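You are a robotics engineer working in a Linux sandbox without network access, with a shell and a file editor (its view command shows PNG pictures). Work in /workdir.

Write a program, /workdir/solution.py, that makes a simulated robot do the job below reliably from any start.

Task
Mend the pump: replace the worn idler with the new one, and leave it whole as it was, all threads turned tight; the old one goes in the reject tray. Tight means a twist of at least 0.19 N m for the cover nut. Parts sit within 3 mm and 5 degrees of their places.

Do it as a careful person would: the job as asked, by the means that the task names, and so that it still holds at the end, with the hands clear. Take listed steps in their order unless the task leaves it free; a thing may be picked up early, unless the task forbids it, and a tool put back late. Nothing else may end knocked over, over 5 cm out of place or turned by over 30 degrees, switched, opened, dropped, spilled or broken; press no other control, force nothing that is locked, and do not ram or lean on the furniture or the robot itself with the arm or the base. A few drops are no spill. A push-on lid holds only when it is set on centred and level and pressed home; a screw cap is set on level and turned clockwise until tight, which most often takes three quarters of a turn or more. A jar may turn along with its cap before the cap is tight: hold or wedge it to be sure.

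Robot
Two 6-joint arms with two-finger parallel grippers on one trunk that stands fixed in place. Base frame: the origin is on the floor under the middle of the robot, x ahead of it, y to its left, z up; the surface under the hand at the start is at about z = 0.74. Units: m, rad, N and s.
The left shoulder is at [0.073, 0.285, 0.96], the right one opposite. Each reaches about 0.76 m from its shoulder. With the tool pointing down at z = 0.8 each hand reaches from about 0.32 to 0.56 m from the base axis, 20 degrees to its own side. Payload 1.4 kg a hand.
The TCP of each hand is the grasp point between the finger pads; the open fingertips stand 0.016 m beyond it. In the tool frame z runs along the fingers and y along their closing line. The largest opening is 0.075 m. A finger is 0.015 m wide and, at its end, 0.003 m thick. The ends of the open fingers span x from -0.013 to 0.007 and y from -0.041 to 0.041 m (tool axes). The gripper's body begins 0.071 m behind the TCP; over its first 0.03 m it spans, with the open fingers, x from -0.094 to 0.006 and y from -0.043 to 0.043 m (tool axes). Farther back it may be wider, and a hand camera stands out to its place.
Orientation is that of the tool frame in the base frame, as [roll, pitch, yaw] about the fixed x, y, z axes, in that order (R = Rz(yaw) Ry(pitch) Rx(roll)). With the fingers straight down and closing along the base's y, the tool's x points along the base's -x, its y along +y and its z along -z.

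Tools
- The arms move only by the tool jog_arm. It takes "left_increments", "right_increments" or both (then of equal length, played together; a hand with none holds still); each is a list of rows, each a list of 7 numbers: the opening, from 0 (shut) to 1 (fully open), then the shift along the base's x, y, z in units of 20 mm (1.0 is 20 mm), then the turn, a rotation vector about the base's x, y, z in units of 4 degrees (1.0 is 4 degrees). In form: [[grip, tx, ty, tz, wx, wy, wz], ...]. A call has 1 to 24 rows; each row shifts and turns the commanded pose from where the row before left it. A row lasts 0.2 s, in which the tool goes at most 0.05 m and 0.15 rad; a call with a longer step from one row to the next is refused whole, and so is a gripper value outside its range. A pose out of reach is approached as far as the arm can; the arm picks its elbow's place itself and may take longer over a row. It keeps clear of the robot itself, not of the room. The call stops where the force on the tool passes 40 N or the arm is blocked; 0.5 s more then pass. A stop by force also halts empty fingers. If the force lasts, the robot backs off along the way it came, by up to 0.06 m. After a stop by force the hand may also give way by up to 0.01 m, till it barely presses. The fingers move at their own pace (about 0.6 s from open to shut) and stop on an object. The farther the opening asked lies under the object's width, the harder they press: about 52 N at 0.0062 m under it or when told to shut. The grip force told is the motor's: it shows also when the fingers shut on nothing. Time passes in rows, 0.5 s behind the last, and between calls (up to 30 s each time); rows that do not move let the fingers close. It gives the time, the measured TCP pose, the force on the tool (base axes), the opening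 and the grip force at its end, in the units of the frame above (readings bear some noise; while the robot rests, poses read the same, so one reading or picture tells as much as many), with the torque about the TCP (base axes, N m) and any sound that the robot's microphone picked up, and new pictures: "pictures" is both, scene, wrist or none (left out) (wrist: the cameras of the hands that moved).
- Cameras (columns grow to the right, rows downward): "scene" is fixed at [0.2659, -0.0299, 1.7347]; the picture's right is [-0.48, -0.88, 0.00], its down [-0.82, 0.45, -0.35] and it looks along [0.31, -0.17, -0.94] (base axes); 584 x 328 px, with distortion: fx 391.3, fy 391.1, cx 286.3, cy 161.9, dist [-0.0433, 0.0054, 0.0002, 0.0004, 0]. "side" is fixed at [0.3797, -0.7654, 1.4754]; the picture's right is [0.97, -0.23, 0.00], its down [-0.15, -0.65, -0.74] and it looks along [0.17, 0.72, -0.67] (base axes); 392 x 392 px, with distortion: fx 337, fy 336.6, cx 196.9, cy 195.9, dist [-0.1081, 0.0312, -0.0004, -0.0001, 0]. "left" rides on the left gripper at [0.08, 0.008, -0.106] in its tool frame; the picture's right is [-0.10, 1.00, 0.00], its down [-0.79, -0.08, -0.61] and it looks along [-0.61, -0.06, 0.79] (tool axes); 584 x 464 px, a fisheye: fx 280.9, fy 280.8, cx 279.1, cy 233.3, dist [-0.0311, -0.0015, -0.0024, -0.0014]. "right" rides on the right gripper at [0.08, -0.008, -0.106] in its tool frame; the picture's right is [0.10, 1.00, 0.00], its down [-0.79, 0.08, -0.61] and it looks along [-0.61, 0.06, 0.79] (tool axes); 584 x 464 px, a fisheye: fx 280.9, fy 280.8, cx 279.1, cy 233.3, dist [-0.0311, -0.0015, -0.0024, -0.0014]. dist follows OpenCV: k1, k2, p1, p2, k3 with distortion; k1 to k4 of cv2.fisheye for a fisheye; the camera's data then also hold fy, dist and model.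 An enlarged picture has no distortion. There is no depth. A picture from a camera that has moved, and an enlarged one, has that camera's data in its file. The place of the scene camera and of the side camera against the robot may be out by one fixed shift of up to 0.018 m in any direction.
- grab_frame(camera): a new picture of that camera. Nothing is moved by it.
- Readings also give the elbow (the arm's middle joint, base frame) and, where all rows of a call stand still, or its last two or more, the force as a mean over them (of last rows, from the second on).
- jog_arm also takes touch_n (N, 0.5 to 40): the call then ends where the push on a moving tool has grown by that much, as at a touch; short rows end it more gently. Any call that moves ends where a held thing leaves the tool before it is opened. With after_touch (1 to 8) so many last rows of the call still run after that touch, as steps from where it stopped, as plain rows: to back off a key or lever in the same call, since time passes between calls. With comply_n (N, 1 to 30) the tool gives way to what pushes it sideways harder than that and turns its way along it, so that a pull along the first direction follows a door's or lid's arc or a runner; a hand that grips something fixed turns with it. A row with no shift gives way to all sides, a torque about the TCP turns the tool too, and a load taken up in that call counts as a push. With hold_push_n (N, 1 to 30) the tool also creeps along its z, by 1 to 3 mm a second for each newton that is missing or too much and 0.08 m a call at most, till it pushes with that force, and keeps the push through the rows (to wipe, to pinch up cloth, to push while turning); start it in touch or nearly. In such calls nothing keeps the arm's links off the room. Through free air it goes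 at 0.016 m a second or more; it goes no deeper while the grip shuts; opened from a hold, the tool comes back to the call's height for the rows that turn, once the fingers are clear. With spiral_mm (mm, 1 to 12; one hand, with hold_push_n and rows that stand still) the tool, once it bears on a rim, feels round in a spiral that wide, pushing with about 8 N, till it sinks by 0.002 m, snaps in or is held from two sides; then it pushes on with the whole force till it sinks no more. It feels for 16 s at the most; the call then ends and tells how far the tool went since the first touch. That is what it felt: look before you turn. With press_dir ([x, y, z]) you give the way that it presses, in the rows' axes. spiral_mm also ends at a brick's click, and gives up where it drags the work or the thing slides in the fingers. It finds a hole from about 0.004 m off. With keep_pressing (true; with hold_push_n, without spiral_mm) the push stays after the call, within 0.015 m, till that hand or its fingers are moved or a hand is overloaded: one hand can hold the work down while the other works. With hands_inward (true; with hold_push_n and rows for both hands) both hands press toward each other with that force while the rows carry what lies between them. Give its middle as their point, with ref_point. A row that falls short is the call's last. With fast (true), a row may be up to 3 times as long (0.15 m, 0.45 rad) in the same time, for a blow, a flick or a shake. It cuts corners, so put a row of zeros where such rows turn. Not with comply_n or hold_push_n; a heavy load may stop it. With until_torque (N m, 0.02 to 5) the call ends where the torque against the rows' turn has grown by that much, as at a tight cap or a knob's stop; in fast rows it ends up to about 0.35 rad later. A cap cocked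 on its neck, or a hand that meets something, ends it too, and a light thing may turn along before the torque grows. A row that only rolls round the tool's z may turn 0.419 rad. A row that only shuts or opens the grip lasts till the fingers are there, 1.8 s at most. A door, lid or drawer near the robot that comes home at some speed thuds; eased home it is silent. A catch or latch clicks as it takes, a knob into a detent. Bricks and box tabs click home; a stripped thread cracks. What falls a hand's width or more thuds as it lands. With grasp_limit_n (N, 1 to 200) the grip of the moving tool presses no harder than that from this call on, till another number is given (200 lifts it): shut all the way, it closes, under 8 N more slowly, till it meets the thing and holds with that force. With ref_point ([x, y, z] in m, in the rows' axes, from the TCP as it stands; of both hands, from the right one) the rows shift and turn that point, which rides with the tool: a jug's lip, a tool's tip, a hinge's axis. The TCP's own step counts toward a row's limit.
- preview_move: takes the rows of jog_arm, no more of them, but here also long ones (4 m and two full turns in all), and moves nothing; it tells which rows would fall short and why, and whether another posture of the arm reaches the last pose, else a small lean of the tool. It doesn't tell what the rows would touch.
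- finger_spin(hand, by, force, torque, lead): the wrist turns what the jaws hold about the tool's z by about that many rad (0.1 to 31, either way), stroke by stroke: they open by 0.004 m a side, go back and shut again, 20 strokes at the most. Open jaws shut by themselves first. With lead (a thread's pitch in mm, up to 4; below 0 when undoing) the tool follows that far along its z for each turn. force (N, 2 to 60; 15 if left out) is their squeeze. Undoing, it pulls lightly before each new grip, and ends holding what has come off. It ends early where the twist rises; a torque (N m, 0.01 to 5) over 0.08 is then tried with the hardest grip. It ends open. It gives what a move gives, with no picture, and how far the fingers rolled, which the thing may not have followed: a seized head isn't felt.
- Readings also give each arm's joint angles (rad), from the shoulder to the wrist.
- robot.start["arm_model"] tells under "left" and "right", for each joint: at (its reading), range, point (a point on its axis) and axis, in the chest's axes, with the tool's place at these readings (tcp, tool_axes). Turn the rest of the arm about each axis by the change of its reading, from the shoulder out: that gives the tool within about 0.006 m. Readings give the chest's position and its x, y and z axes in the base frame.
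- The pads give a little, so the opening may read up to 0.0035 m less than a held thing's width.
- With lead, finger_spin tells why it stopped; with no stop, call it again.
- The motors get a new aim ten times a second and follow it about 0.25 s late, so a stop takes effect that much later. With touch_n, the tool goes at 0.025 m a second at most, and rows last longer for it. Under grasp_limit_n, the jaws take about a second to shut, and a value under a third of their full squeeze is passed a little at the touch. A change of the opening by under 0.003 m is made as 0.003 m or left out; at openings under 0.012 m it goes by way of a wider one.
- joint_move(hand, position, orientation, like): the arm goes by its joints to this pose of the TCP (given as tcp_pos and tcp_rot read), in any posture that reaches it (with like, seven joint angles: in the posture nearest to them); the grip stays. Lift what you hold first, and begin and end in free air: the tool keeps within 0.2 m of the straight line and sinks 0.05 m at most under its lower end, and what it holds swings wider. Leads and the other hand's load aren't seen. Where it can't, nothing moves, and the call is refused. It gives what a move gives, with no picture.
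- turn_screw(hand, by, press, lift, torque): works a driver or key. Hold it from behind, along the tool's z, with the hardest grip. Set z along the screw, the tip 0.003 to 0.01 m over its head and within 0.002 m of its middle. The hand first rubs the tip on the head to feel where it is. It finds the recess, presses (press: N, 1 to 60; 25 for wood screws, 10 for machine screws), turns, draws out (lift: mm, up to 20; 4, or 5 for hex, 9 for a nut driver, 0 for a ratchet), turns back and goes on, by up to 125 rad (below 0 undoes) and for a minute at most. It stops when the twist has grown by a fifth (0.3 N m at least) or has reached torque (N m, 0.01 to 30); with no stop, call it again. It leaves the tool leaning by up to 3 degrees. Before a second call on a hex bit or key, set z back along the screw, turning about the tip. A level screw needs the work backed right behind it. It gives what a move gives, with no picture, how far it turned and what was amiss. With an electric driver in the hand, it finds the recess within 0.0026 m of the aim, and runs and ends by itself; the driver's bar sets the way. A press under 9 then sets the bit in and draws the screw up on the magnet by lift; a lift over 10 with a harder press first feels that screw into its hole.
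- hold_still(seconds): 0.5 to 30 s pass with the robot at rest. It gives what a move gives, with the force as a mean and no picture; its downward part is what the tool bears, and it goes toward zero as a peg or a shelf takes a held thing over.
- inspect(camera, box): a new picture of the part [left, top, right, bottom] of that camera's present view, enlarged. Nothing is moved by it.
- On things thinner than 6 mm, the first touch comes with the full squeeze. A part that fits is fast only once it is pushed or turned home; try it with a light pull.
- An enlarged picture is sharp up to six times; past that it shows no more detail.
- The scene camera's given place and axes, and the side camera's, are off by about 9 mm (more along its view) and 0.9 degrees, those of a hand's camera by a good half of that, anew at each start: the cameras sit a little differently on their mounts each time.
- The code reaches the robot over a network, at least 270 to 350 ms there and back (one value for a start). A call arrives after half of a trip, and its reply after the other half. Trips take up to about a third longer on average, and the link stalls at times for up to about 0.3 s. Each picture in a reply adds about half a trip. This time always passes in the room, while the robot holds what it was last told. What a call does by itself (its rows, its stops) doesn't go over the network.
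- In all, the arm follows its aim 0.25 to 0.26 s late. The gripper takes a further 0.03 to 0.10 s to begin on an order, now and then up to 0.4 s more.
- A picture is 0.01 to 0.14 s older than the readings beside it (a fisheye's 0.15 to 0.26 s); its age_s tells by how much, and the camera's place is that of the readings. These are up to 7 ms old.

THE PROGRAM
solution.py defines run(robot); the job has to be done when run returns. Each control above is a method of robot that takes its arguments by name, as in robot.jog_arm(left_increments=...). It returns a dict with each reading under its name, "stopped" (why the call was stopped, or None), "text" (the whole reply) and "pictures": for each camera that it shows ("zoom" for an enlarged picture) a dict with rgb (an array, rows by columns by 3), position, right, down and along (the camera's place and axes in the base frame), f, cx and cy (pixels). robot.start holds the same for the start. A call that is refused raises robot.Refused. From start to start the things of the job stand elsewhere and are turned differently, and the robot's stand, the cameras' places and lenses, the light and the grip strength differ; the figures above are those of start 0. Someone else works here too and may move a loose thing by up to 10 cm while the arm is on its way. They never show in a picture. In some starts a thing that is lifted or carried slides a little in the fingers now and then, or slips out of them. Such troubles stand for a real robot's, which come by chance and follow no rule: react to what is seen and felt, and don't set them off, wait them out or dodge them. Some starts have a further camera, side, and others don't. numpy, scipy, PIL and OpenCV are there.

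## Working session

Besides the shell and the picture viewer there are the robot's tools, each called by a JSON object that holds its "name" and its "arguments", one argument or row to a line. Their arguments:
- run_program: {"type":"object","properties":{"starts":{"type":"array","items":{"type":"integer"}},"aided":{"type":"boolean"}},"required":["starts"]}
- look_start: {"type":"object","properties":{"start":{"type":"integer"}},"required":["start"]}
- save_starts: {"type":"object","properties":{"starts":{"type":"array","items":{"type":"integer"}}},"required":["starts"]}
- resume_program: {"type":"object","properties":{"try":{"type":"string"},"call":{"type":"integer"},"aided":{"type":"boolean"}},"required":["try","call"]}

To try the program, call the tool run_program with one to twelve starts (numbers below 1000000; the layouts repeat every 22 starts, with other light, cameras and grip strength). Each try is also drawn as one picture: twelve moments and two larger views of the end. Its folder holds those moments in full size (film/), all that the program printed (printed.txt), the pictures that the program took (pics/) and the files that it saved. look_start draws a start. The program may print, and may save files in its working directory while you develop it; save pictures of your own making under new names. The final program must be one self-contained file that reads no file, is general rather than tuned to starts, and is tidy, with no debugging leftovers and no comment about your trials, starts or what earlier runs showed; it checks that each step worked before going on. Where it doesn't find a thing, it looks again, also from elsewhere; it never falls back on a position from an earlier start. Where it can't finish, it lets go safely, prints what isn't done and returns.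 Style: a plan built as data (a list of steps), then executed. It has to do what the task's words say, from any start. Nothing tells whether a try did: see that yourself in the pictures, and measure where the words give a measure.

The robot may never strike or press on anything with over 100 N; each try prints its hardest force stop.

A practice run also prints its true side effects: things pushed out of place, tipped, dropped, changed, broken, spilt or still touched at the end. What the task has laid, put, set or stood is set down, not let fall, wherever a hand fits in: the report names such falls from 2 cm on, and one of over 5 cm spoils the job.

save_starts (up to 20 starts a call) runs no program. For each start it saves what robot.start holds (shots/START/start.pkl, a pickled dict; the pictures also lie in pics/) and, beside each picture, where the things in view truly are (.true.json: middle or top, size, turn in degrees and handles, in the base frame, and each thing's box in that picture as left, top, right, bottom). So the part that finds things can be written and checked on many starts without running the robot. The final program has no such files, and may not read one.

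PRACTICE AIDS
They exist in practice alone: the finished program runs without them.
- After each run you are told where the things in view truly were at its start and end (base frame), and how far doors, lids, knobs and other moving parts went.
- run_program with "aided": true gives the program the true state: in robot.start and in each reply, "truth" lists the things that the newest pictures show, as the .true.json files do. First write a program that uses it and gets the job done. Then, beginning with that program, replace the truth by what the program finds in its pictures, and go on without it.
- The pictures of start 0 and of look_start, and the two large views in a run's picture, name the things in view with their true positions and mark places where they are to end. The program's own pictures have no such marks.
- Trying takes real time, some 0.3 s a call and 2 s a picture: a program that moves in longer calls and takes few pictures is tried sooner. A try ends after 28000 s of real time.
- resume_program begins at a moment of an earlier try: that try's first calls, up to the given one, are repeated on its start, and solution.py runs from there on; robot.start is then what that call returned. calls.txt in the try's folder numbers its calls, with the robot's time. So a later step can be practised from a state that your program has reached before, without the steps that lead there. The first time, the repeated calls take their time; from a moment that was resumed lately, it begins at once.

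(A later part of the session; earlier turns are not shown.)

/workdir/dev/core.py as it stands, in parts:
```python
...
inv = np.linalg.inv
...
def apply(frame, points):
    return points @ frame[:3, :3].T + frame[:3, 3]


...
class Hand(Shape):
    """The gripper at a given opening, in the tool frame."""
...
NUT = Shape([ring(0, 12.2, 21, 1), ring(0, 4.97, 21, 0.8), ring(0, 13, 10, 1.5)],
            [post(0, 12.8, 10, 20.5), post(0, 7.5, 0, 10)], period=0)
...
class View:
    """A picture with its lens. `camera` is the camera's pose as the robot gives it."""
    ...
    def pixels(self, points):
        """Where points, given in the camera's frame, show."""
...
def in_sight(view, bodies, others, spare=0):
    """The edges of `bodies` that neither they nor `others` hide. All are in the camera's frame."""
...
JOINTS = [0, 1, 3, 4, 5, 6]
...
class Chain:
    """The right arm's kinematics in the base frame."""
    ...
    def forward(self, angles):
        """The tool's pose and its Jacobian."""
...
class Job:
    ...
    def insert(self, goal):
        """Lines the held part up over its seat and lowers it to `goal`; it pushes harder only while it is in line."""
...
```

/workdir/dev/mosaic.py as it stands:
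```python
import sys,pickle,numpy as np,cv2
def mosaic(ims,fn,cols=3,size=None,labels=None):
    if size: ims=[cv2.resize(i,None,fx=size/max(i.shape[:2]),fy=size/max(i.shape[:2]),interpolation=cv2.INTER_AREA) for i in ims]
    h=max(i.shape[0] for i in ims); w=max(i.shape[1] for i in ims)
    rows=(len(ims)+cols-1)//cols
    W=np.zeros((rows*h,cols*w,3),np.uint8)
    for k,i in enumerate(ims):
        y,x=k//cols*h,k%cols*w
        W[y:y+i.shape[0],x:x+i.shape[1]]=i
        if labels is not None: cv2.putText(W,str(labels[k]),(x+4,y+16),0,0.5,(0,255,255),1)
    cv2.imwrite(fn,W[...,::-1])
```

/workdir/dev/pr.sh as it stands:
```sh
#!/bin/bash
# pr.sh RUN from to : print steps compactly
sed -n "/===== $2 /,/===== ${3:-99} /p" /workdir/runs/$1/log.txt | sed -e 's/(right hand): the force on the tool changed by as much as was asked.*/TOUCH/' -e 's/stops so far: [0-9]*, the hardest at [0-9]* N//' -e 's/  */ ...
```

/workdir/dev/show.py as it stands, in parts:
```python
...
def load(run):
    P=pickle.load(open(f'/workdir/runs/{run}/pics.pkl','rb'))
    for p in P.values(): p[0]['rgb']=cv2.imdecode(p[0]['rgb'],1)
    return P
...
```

```bash
cd /workdir
for s in 3 7 11; do echo "--- $s"; W=175 dev/pr.sh 017_start$s 15 | sed -n '/> insert/,/Looking\|Trouble/p' | head -36| sed 's/jump \[[^]]*\] r\[[^]]*\]//'; done; echo --- 13; W=175 dev/pr.sh 017_start13 14 | sed -n '/> insert/,/Looking\|Trouble/p' | head -30 | sed 's/jump \[[^]]*\] r\[[^]]*\]//'
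```

```text
--- 3
> insert([-58. 0. 62.3] r[ 0. 0. 78.27]) #527 t997.2
  see #530 0.84/100 0.90/734  carried [-57.28 2.74 82.59] r[ 0.66 -1.61 78.38] hand [-2.46 -0.16 24.39]
  > steer(second nut, ., 0.0006) #530 t1004.1
    see #532 0.78/94 0.90/718  carried [-61.07 -3.82 67.13] r[ 0.4 1.98 78.56] hand [-2.99 -0.19 24.8 ]
    see #534 0.87/104 0.90/707  carried [-58.98 -1.41 65.54] r[ 0.2 1.12 78.37] hand [-4.56 -0.25 26.58]
    see #536 0.89/106 0.89/708  carried [-58.53 1.71 68.26] r[ 0.84 0.9 78.26] hand [-5.46 -0.39 27.45]
    see #538 0.95/113 0.90/694  carried [-58.22 -1.47 63.02] r[-0.21 1.08 78.35] hand [-6.46 -0.32 28.59]
    see #540 0.88/105 0.90/711  carried [-59.38 0.31 66.74] r[ 0.04 1.07 78.42] hand [-7.15 -0.27 29.22]
    see #542 0.88/105 0.90/713  carried [-59.03 -0.89 67.3 ] r[-0.22 0.72 78.49] hand [-7.58 -0.09 29.58]
  #543 {'touch_n': 7} t1028.1 F[-0.8, -0.6, 0.7] M[0.03, 0.06, -0.02] w0.0246 g53.2 
  see #544 0.91/107 0.90/688  carried [-59.55 -0.67 58.24] r[-0.79 0.97 78.52] hand [-8.06 0.08 30.05]
> comes_off() #546 t1033.3
  #547 {'touch_n': 9} t1035.1 F[-3.3, -0.8, -1.6] M[0.03, -0.02, -0.01] w0.0246 g53.0 
  see #548 0.89/108 0.87/734  carried [-59.06 8.46 63.1 ] r[ 1.11 0.57 -0.03] hand [-7.68 -0.04 29.63]
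  #549 {'touch_n': 9} t1038.2 F[1.9, 0.3, -0.7] M[0.0, -0.03, 0.0] w0.0246 g52.9 
  see #550 0.84/101 0.89/755  carried [-58.38 6.7 73.45] r[ 0.03 0.43 -0.04] hand [-7.42 -0.15 29.52]
= comes_off() -> True
= stroke(second nut, .) -> (0.1087,-0.9823,0.5885)
> insert([-58. 0. 62.3] r[ 0. 0. 78.77]) #550 t1038.2
  see #552 0.92/109 0.90/714  carried [-54.4 5.21 78.33] r[ 0.1 -1.2 77.41] hand [-6.87 -0.1 28.66]
  > steer(second nut, ., 0.0006) #552 t1043.8
    see #554 0.88/105 0.90/718  carried [-62.37 -4.49 71.91] r[-0.62 0.36 78.93] hand [-6.91 0.05 29.14]
    see #556 0.88/105 0.89/704  carried [-58.09 1.12 69.7 ] r[ 0.09 0.34 79.2 ] hand [-7.16 -0.01 29.4 ]
    see #558 0.89/106 0.89/703  carried [-58.94 -0.32 67.05] r[ 0.75 0.99 78.98] hand [-7.65 -0.02 29.8 ]
    see #560 0.88/104 0.89/699  carried [-58.57 -0.28 66.86] r[ 0.5 0.32 78.93] hand [-7.65 -0.15 29.71]
  #561 {'touch_n': 7} t1060.7 F[0.3, 0.5, 3.0] M[0.06, 0.07, -0.03] w0.0246 g53.2 
  see #562 0.87/104 0.91/688  carried [-58.4 -0.34 57.56] r[ 0.22 0.5 78.95] hand [-8.12 0.05 30.29]
> comes_off() #564 t1066.0
  #565 {'touch_n': 9} t1067.8 F[-3.8, -0.6, -1.2] M[0.0, 0.01, 0.01] w0.0246 g52.0 
  see #566 0.82/99 0.89/767  carried [-58.54 11.68 65.07] r[ 0.24 0.52 -9.45] hand [-7.61 0.23 29.59]
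  #567 {'touch_n': 9} t1070.5 F[2.3, 1.1, -1.4] M[0.03, -0.05, 0.01] w0.0246 g52.9 
  see #568 0.83/100 0.89/769  carried [-57.68 9.01 71.73] r[-0.51 0.12 -9.5 ] hand [-7.21 0.17 29.03]
= comes_off() -> True
= stroke(second nut, .) -> (0.1056,-0.9838,0.5870)
> insert([-58. 0. 62.3] r[ 0. 0. 78.65]) #568 t1070.5
  see #570 0.86/102 0.91/733  carried [-53.94 1.55 87.13] r[-0.26 -1.53 77.4 ] hand [-6.67 0.15 28.56]
--- 7
> insert([-58. 0. 62.3] r[ 0. 0. 96.01]) #436 t858.7
  see #439 0.79/93 0.88/688  carried [-50.89 -0.51 82.28] r[ 0.48 -0.92 96.01] hand [-0.18 -0.18 25.53]
  > steer(second nut, ., 0.0006) #439 t866.1
    see #441 0.78/93 0.84/673  carried [-66.15 -1.37 65.88] r[ 1.54 1.16 96.37] hand [-0.92 -0.3 26.55]
    see #443 0.79/94 0.84/664  carried [-59.09 -0.77 67.41] r[ 0.09 0.46 96.22] hand [-1.87 -0.25 27.65]
    see #445 0.81/96 0.85/658  carried [-58.21 -2.37 63.14] r[-0.39 1.19 96. ] hand [-2.91 -0.19 28.66]
    see #447 0.83/98 0.86/672  carried [-59.95 -2.72 64.56] r[-0.52 -0.08 96.17] hand [-3.6 -0.07 29.5 ]
    see #449 0.89/105 0.85/665  carried [-58.57 0.7 70.12] r[-0.06 0.35 95.85] hand [-4.08 0.12 30.08]
    see #451 0.85/100 0.87/672  carried [-58.7 -0.97 65.73] r[ 0.35 0.73 96.06] hand [-4.58 0.14 30.68]
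    see #453 0.86/102 0.86/676  carried [-59.52 1.07 68.95] r[ 0.34 0.23 96.27] hand [-4.94 0.2 30.87]
    see #455 0.87/103 0.84/656  carried [-59.07 1.8 70.16] r[ 0.64 0.01 96. ] hand [-4.78 0.15 30.74]
    see #457 0.80/94 0.87/669  carried [-57.76 -0.43 65.73] r[ 0.07 0.11 95.95] hand [-4.66 0.15 30.62]
Traceback (most recent call last):
--- 11
> insert([-58. 0. 62.3] r[ 0. 0. 100.52]) #459 t901.1
  see #462 0.83/101 0.90/752  carried [-56.06 2.15 81.82] r[ 2.45 -2.37 100.45] hand [ 1.18 -0.62 23.69]
  > steer(second nut, ., 0.0006) #462 t907.9
    see #464 0.84/104 0.89/739  carried [-59.32 -1.18 70.41] r[ -0.34 0.33 100.65] hand [ 2.42 -0.66 22.42]
    see #466 0.81/100 0.88/724  carried [-58. -0.59 67.71] r[ -0.22 -0.27 100.81] hand [ 2.9 -0.64 21.89]
    see #468 0.81/101 0.88/732  carried [-57.59 -0.62 69.21] r[ -0.43 -0.27 100.88] hand [ 3.22 -0.62 21.59]
    see #470 0.85/106 0.89/728  carried [-58.2 1.47 68.46] r[ 0.65 -0.66 100.68] hand [ 3.65 -0.82 21.14]
    see #472 0.84/104 0.88/716  carried [-57.24 1.22 67.56] r[ 0.27 -0.18 100.52] hand [ 4.01 -0.97 20.66]
    see #474 0.83/104 0.88/730  carried [-58.37 0.24 68.15] r[ -0.05 -0.11 100.74] hand [ 3.9 -0.79 20.84]
  #475 {'touch_n': 7} t931.8 F[-4.1, -1.6, -1.0] M[0.01, 0.02, 0.0] w0.0249 g51.3 stopped in row 4 TOUCH
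  see #476 0.81/101 0.88/718  carried [-58.59 1.26 66.91] r[ 0.27 -0.28 100.73] hand [ 3.82 -0.77 20.93]
  #477 {'touch_n': 12} t934.9 F[1.0, -0.1, 5.8] M[-0.01, 0.02, 0.01] w0.0249 g51.2 stopped in row 4 TOUCH
  see #478 0.83/104 0.88/719  carried [-58.53 1.86 66.61] r[ 0.34 -0.43 100.72] hand [ 4. -0.91 20.76]
  see #480 0.79/99 0.88/722  carried [-58.79 3.09 67.03] r[ 0.52 -0.32 100.83] hand [ 3.93 -0.89 20.88]
  > steer(second nut, ., 0.0006) #480 t937.2
    see #482 0.85/107 0.89/740  carried [-59.04 -1.83 71.83] r[ -0.25 -0.03 101.02] hand [ 3.96 -0.95 20.87]
    see #484 0.82/103 0.88/733  carried [-59.11 0.15 70.39] r[ 0.36 0.29 100.75] hand [ 4.16 -0.97 20.52]
    see #486 0.82/103 0.89/736  carried [-58.16 0.57 69.12] r[ 0.17 0.04 100.63] hand [ 4.26 -0.99 20.43]
    see #488 0.81/102 0.89/736  carried [-59.19 -0.35 68. ] r[ 0.15 0.25 100.91] hand [ 4.09 -0.96 20.59]
    see #490 0.84/106 0.89/733  carried [-57.98 0. 67.76] r[ -0.01 0.29 100.71] hand [ 4.05 -0.94 20.62]
  #491 {'touch_n': 7} t957.5 F[-3.0, -0.2, -0.1] M[-0.01, 0.02, -0.01] w0.0249 g51.0 stopped in row 4 TOUCH
  see #492 0.81/101 0.89/726  carried [-57.84 -0.34 66.54] r[ -0.28 -0.12 100.69] hand [ 3.83 -0.73 20.92]
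  #493 {'touch_n': 12} t960.4 F[-2.9, -0.5, 0.1] M[-0.01, 0.0, -0.01] w0.0249 g50.8 stopped in row 4 TOUCH
  see #494 0.82/102 0.88/722  carried [-58.24 0.17 66.39] r[ 0.68 -0.09 100.74] hand [ 3.67 -0.82 21.08]
  #495 {'touch_n': 18} t963.1 F[1.4, 0.3, 17.2] M[-0.01, -0.04, -0.01] w0.0249 g51.0 
  see #496 0.83/103 0.88/714  carried [-58. 0.43 66.57] r[ 0.99 -0.54 100.75] hand [ 3.91 -0.9 20.84]
  #497 {'touch_n': 26} t965.9 F[-2.7, 4.2, 16.7] M[-0.04, -0.06, 0.04] w0.0252 g51.3 
  see #498 0.55/70 0.87/714  carried [-65.04 -4.47 55.99] r[ -2.41 -2.69 101.62] hand [ 5.25 -2.36 22.18]
> comes_off() #500 t971.3
  #501 {'touch_n': 9} t973.0 F[0.4, 2.1, -0.6] M[0.06, 0.0, 0.03] w0.0249 g50.9 
  see #502 0.56/70 0.82/647  carried [-71.24 4.11 53.41] r[-1.81 0.99 13.17] hand [ 4.67 -3.56 21.44]
= comes_off() -> False
see #505 0.86/689  tool [-61.07 -8.82 95.6 ] yaw-47.3 lean12.0
Looking again: the second nut does not sit on the pump.
--- 13
> insert([58. 0. 62.3] r[ 0. 0. 176.27]) #501 t956.6
  see #503 0.84/99 0.92/535  carried [60.96 1.58 85.54] r[ -1.39 -0.56 176.15] hand [-0.87 -0.02 23.27]
  > steer(first nut, ., 0.0006) #503 t962.0
    see #505 0.82/97 0.90/511  carried [52.48 -1.13 67.35] r[ 1.46 0.05 176.65] hand [-0.77 -0.07 23.16]
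    see #507 0.80/94 0.91/494  carried [57.07 -0.54 67. ] r[ -0.32 0.3 176.43] hand [-0.75 -0. 23.17]
    see #509 0.83/98 0.91/483  carried [58.08 0.61 66.01] r[ -0.07 0.05 176.29] hand [-0.69 0.01 23.09]
    see #511 0.85/100 0.91/496  carried [59.1 0.14 66.9 ] r[ 0.15 0.24 176.2 ] hand [-0.86 -0.01 23.27]
    see #513 0.82/97 0.88/477  carried [58.94 -4.4 64.36] r[ -0.13 0.7 176.31] hand [-0.87 -0.02 23.3 ]
    see #515 0.82/98 0.94/521  carried [56.68 3.8 70.84] r[ -0.16 -1.01 176.47] hand [-0.76 -0.09 23.13]
    see #517 0.84/99 0.91/484  carried [59.43 -3.8 64.49] r[ -0.44 0.81 176.47] hand [-0.8 -0.08 23.2 ]
    see #519 0.83/98 0.93/515  carried [56.77 2.37 70.44] r[ 0.09 -0.57 176.15] hand [-0.73 -0.02 23.13]
    see #521 0.81/95 0.92/500  carried [57.93 0.15 68.54] r[ -0.12 0.18 176.45] hand [-0.57 0.01 22.99]
Traceback (most recent call last):
```

```bash
cd /workdir; cat > dev/t15.py <<'E'
import sys; sys.path.insert(0,'/workdir/dev')
from show import *
np.set_printoptions(precision=1,suppress=True,linewidth=200)
ch=Chain(pickle.load(open('/workdir/shots/0/start.pkl','rb')))
for run,ids in (('017_start13',(511,)),('017_start7',(445,)),('017_start3',(540,)),('017_start4',(40,400,500))):
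    L={n:r for n,_,_,r in pickle.load(open(f'/workdir/runs/{run}/log.pkl','rb'))}
    for i in ids:
        while 'right_joint angles' not in L[i]: i-=1
        q=np.array(L[i]['right_joint angles'])[JOINTS]; T,J=ch.forward(q)
        print(run,i,q,T[:3,3]*1000,'dq(8mm up) mrad',np.linalg.solve(J,[0,0,.008,0,0,0])*1000,'\n   mm/10mrad',[J[:3,k]*10 for k in range(6)])
ims=[];lab=[]
for run,ids in (('017_start3',(530,542)),('017_start7',(439,455)),('017_start11',(462,490)),('017_start13',(503,511))):
    P=load(run); F0=None
    for i in ids:
        p,s=P[i]; v=View(p); F=inv(s['mount'])@s['in_hand']
        c=v.pixels(apply(F,np.array([[0,0,.013]])))[0]; sc=v.focal[0]/0.14*0.019
        M=np.array([[200/sc,0,200-c[0]*200/sc],[0,200/sc,200-c[1]*200/sc]])
        im=cv2.warpAffine(v.rgb,M,(400,400),flags=cv2.INTER_CUBIC)
        pts,_=in_sight(v,[(NUT,F)],[(Hand(s['width']),inv(s['mount']))])
        for q in v.pixels(pts)@M[:,:2].T+M[:,2]: cv2.circle(im,(int(q[0]),int(q[1])),1,(0,255,255),-1)
        ims.append(im); lab.append(f'{run[4:]} {i} f{v.focal[0]:.0f}')
mosaic(ims,'/workdir/dev/m1.png',4,380,lab)
E
python3 dev/t15.py
```

```text
017_start13 510 [ 0.2  0.8  1.2  1.   1.4 -1.6] [ 521.  -211.2  830.1] dq(8mm up) mrad [ -0.   -9.1 -16.5  25.6   0.   -0. ] 
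   mm/10mrad [array([-0.9,  4.6,  0. ]), array([-1.3, -0.3, -4.5]), array([-3. , -0.7, -2.6]), array([-2.4, -0.5, -0.1]), array([ 0.4, -1.7,  0.1]), array([-0.4, -0.1, -0. ])]
017_start7 444 [ 0.6  1.   0.9  1.4  1.4 -1.9] [475.3 -53.3 830.6] dq(8mm up) mrad [  0.   -4.  -24.2  28.2   0.    0. ] 
   mm/10mrad [array([-2.5,  4.2,  0. ]), array([-1.1, -0.7, -4.6]), array([-2.2, -1.4, -2.4]), array([-2.1, -1.3,  0.2]), array([ 0.9, -1.4,  0.1]), array([-0.3, -0.3,  0. ])]
017_start3 539 [ 0.3  1.   1.   1.3  1.5 -1.9] [ 528.3 -199.3  833.9] dq(8mm up) mrad [  0.   -5.9 -21.   26.9  -0.    0. ] 
   mm/10mrad [array([-1. ,  4.7,  0. ]), array([-1.2, -0.3, -4.6]), array([-2.7, -0.7, -2.4]), array([-2.4, -0.6,  0.1]), array([ 0.5, -1.6,  0.2]), array([-0.4, -0.3,  0. ])]
017_start4 40 [ 0.3  0.8  1.4  1.   1.4 -1.6] [ 473.6 -165.9  814.7] dq(8mm up) mrad [ -0.  -11.3 -13.4  24.7  -0.    0. ] 
   mm/10mrad [array([-1.3,  4.1,  0. ]), array([-1.4, -0.5, -4.1]), array([-3.1, -1.1, -2.3]), array([-2.3, -0.8,  0.1]), array([ 0.6, -1.6,  0.1]), array([-0.4, -0.1,  0. ])]
017_start4 399 [-0.4  0.9  1.3  1.   1.5 -0.4] [ 426.8 -460.1  786.1] dq(8mm up) mrad [ -0.  -13.8  -8.6  22.4  -0.    0. ] 
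   mm/10mrad [array([ 1.6,  3.7, -0. ]), array([-1.6,  0.6, -3.8]), array([-3.2,  1.3, -1.8]), array([-2.2,  0.9,  0.6]), array([-0.6, -1.6,  0.1]), array([-0. ,  0.4,  0. ])]
017_start4 500 [ 0.6  1.   0.9  1.4  1.4 -2. ] [479.3 -54.5 829.6] dq(8mm up) mrad [  0.   -4.1 -24.   28.1   0.    0. ] 
   mm/10mrad [array([-2.5,  4.2,  0. ]), array([-1.1, -0.7, -4.7]), array([-2.2, -1.4, -2.4]), array([-2.1, -1.3,  0.1]), array([ 0.9, -1.4,  0.1]), array([-0.3, -0.4,  0. ])]
```

View /workdir/dev/m1.png

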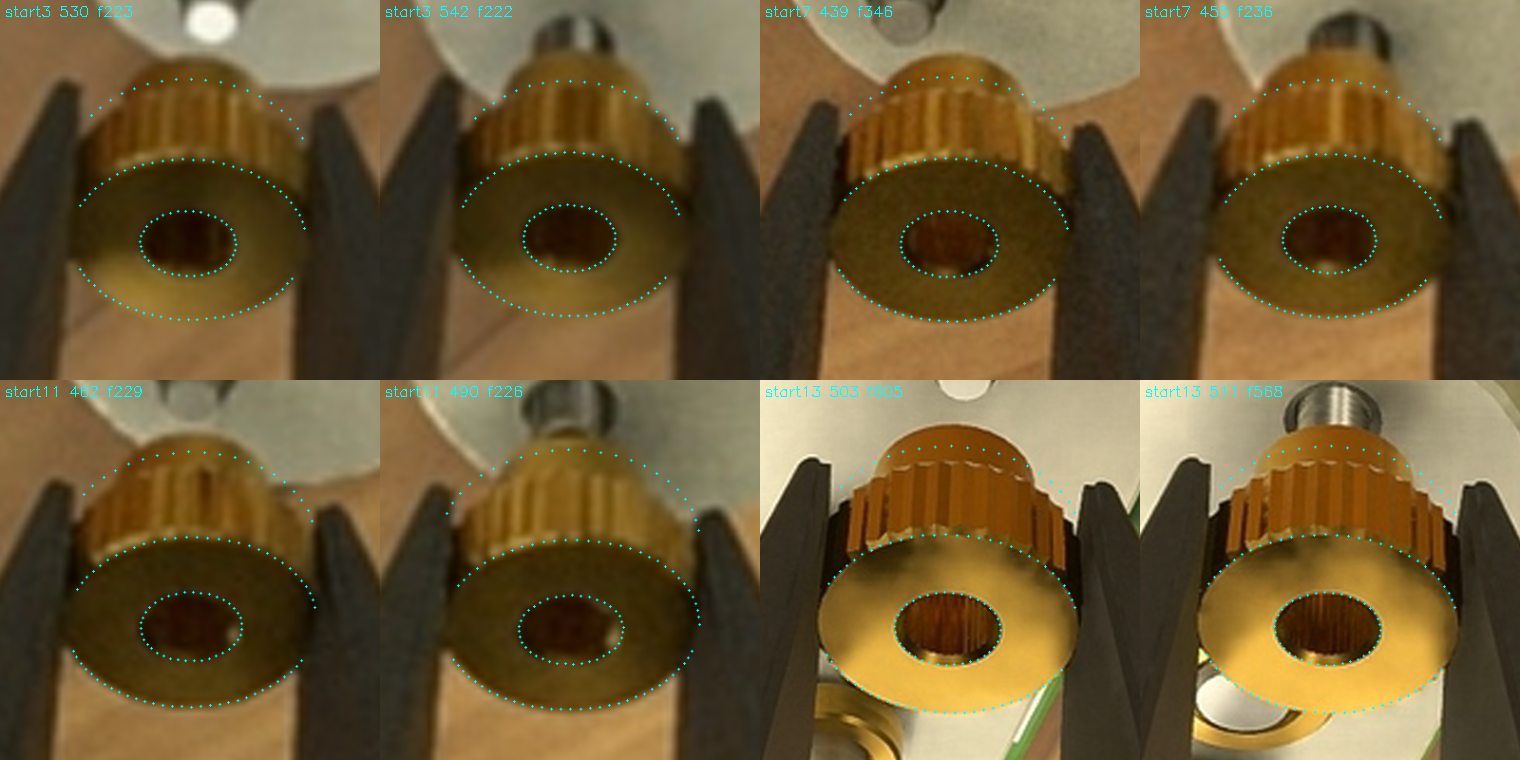

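```bash
cd /workdir; grep -h "examine.*nut" runs/017_start12/log.txt | head -30 | cut -c1-150; grep -h "examine.*second nut" runs/017_start1/log.txt | cut -c1-150| head -20;  grep -h "examine.*second nut" runs/017_start3/log.txt | cut -c1-150| tail -8
```

```text
  examine #130 first nut False 0.28/41 0.29/42 guess [  96.  -135.6    0. ] -> 
  examine #131 first nut False 0.14/20 0.18/24 guess [207.6 200.4   0. ] -> 
  examine #132 first nut False 0.27/40 0.39/58 guess [-28.8 267.6   0. ] -> 
  examine #136 first nut False 0.42/61 0.41/59 guess [  88.8 -141.6    0. ] -> 
  examine #137 first nut False 0.22/20 0.20/22 guess [-217.2   -7.2    0. ] -> 
  examine #138 first nut False 0.14/20 0.14/20 guess [-265.2  280.8    0. ] -> 
  examine #142 first nut False 0.39/57 0.39/57 guess [  97.2 -134.4    0. ] -> 
  examine #143 first nut False 0.41/60 0.45/66 guess [-108.  336.    0.] -> 
  examine #144 first nut False 0.35/49 0.35/51 guess [178.8 -30.    0. ] -> 
  examine #149 first nut True 0.50/74 0.58/84 guess [  90.  -139.2    0. ] -> [  86.33 -141.87    1.39] r[0. 0. 0.]
  examine #151 first nut False 0.34/49 0.35/51 guess [  86.33 -141.87    1.39] -> 
  examine #155 first nut False 0.26/38 0.27/39 guess [  97.2 -134.4    0. ] -> 
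  examine #156 first nut False 0.27/39 0.27/40 guess [-87.6 346.8   0. ] -> 
  examine #157 first nut False 0.30/44 0.33/49 guess [358.8 207.6   0. ] -> 
  examine #161 first nut False 0.35/51 0.42/61 guess [  87.6 -141.6    0. ] -> 
  examine #162 first nut False 0.16/17 0.13/14 guess [-217.2   -8.4    0. ] -> 
  examine #163 first nut False 0.37/55 0.33/49 guess [-136.8  304.8    0. ] -> 
  examine #167 first nut False 0.37/53 0.42/61 guess [  97.2 -134.4    0. ] -> 
  examine #168 first nut False 0.38/56 0.46/68 guess [-108.  336.    0.] -> 
  examine #169 first nut False 0.26/38 0.31/45 guess [178.8 -30.    0. ] -> 
  examine #174 first nut True 0.53/78 0.53/78 guess [  90.  -139.2    0. ] -> [  87.42 -141.22   -0.38] r[0. 0. 0.]
  examine #176 first nut False 0.31/45 0.38/55 guess [  87.42 -141.22   -0.38] -> 
  examine #180 first nut False 0.34/50 0.30/43 guess [  96.  -135.6    0. ] -> 
  examine #181 first nut False 0.29/43 0.29/43 guess [358.8 207.6   0. ] -> 
  examine #182 first nut False 0.31/45 0.35/51 guess [-90.  351.6   0. ] -> 
  examine #186 first nut False 0.34/50 0.41/59 guess [  87.6 -141.6    0. ] -> 
  examine #187 first nut False 0.14/11 0.19/19 guess [-218.4   -9.6    0. ] -> 
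  examine #188 first nut False 0.24/35 0.47/69 guess [-141.6  306.     0. ] -> 
  examine #192 first nut False 0.41/59 0.43/63 guess [  97.2 -134.4    0. ] -> 
  examine #193 first nut False 0.48/70 0.50/73 guess [-108.   334.8    0. ] -> 
  examine #299 second nut False 0.49/72 0.49/72 guess [ 175.2 -104.4    0. ] -> 
  examine #300 second nut False 0.22/28 0.23/30 guess [-225.6   70.8    0. ] -> 
  examine #301 second nut False 0.21/31 0.20/30 guess [181.2 357.6   0. ] -> 
  examine #305 second nut False 0.46/67 0.44/65 guess [-78.  -38.4   0. ] -> 
  examine #306 second nut False 0.44/64 0.42/62 guess [-106.8  349.2    0. ] -> 
  examine #307 second nut False 0.23/34 0.24/36 guess [128.4 331.2   0. ] -> 
  examine #311 second nut False 0.42/52 0.44/55 guess [-82.8 -38.4   0. ] -> 
  examine #312 second nut False 0.11/15 0.13/18 guess [234.   91.2   0. ] -> 
  examine #313 second nut False 0.10/15 0.22/32 guess [-243.6  170.4    0. ] -> 
  examine #318 second nut False 0.37/55 0.46/68 guess [171.6 -99.6   0. ] -> 
  examine #319 second nut False 0.19/28 0.31/46 guess [-242.4  195.6    0. ] -> 
  examine #320 second nut False 0.22/25 0.28/23 guess [-225.6   70.8    0. ] -> 
  examine #324 second nut False 0.46/68 0.46/68 guess [-80.4 -38.4   0. ] -> 
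  examine #325 second nut False 0.12/17 0.19/28 guess [-241.2  170.4    0. ] -> 
  examine #326 second nut False 0.21/31 0.20/30 guess [162.  350.4   0. ] -> 
  examine #330 second nut False 0.23/34 0.23/34 guess [-66.  271.2   0. ] -> 
  examine #331 second nut True 0.54/79 0.46/67 guess [-67.2 -43.2   0. ] -> [-67.88 -43.5    4.94] r[0. 0. 0.]
  examine #333 second nut False 0.19/14 0.21/9 guess [-67.88 -43.5    4.94] -> 
  examine #337 second nut True 0.52/76 0.40/58 guess [ 176.4 -105.6    0. ] -> [ 176.32 -103.78    0.11] r[ 0.  0. -0.]
  examine #339 second nut False 0.34/45 0.22/30 guess [ 176.32 -103.78    0.11] -> 
  examine #595 second nut False 0.28/41 0.32/47 guess [220.8 330.    0. ] -> 
  examine #599 second nut False 0.18/27 0.20/29 guess [132. 342.   0.] -> 
  examine #600 second nut False 0.12/17 0.10/14 guess [-171.6  262.8    0. ] -> 
  examine #601 second nut False 0.15/14 0.19/21 guess [-321.6   -7.2    0. ] -> 
  examine #605 second nut False 0.50/13 0.54/13 guess [-298.8   44.4    0. ] -> 
  examine #606 second nut False 0.20/30 0.20/30 guess [160.8 326.4   0. ] -> 
  examine #607 second nut False 0.22/33 0.22/33 guess [-114.  252.    0.] -> 
  examine #611 second nut True 0.56/83 0.57/84 guess [ -2.4 337.2   0. ] -> [ -5.01 327.9    6.42] r[0. 0. 0.]
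```

```bash
cd /workdir; cat > dev/t16.py <<'E'
import sys; sys.path.insert(0,'/workdir/dev')
from show import *
ims=[];lab=[]
for run,ids in (('017_start12',(130,142,149,151)),('017_start1',(305,331,333)),('013_start8',(300,323,327)),('017_start11',(526,547))):
    P=load(run)
    for i in ids: ims.append(P[i][0]['rgb']); lab.append(f'{run[4:]} {i} f{P[i][0]["f"]:.0f}')
mosaic(ims,'/workdir/dev/m1.png',4,400,lab)
E
python3 dev/t16.py
```

```text
(no output)
```

View /workdir/dev/m1.png

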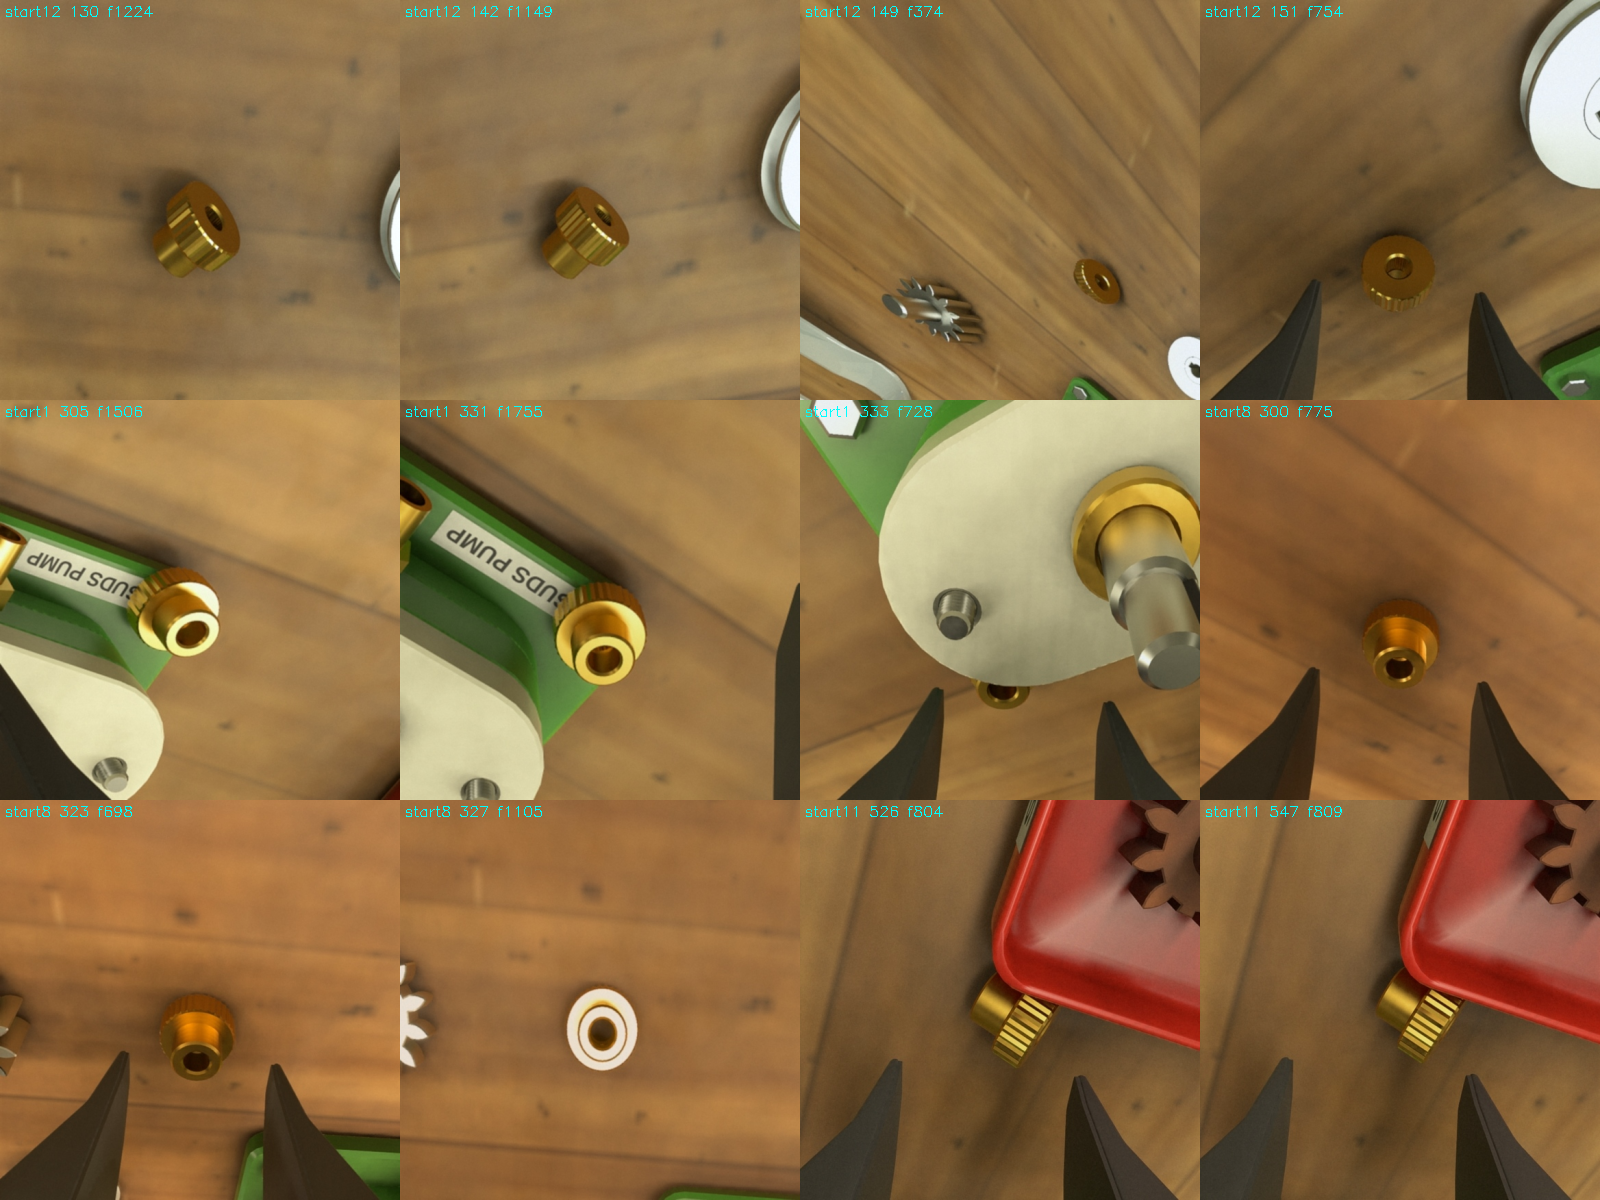

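```bash
cd /workdir; python3 - <<'E'
import pickle
L=pickle.load(open('/workdir/runs/017_start12/log.pkl','rb'))
print([t for t in L[129][3]['truth'] if 'nut' in t['name']])
E
cat > dev/t16.py <<'E'
import sys; sys.path.insert(0,'/workdir/dev')
from show import *
ims=[];lab=[]
for run,i,c,h in (('017_start12',130,(197,228),62),('017_start1',331,(200,232),62),('017_start11',526,(213,218),62),('013_start8',300,(200,243),55),('013_start8',327,(202,230),50),('017_start12',151,(198,272),50)):
    p=load(run)[i][0]; k=p['rgb'].shape[0]/400; s=250/(h*k)
    ims.append(cv2.warpAffine(p['rgb'],np.array([[s,0,250-c[0]*k*s],[0,s,250-c[1]*k*s]]),(500,500),flags=cv2.INTER_CUBIC)); lab.append(f'{run[4:]} {i} {p["rgb"].shape}')
mosaic(ims,'/workdir/dev/m1.png',3,500,lab)
E
python3 dev/t16.py
```

```text
[{'name': 'cover nut', 'centre': [0.52, -0.142, 0.806], 'size': [0.026, 0.026, 0.021], 'yaw': -90.0, 'tilt': 0, 'foot_top_z': [0.796, 0.817]}, {'name': 'cover nut', 'centre': [0.388, -0.297, 0.752], 'size': [0.026, 0.026, 0.021], 'yaw': 19.0, 'tilt': 68, 'foot_top_z': [0.731, 0.772]}]
```

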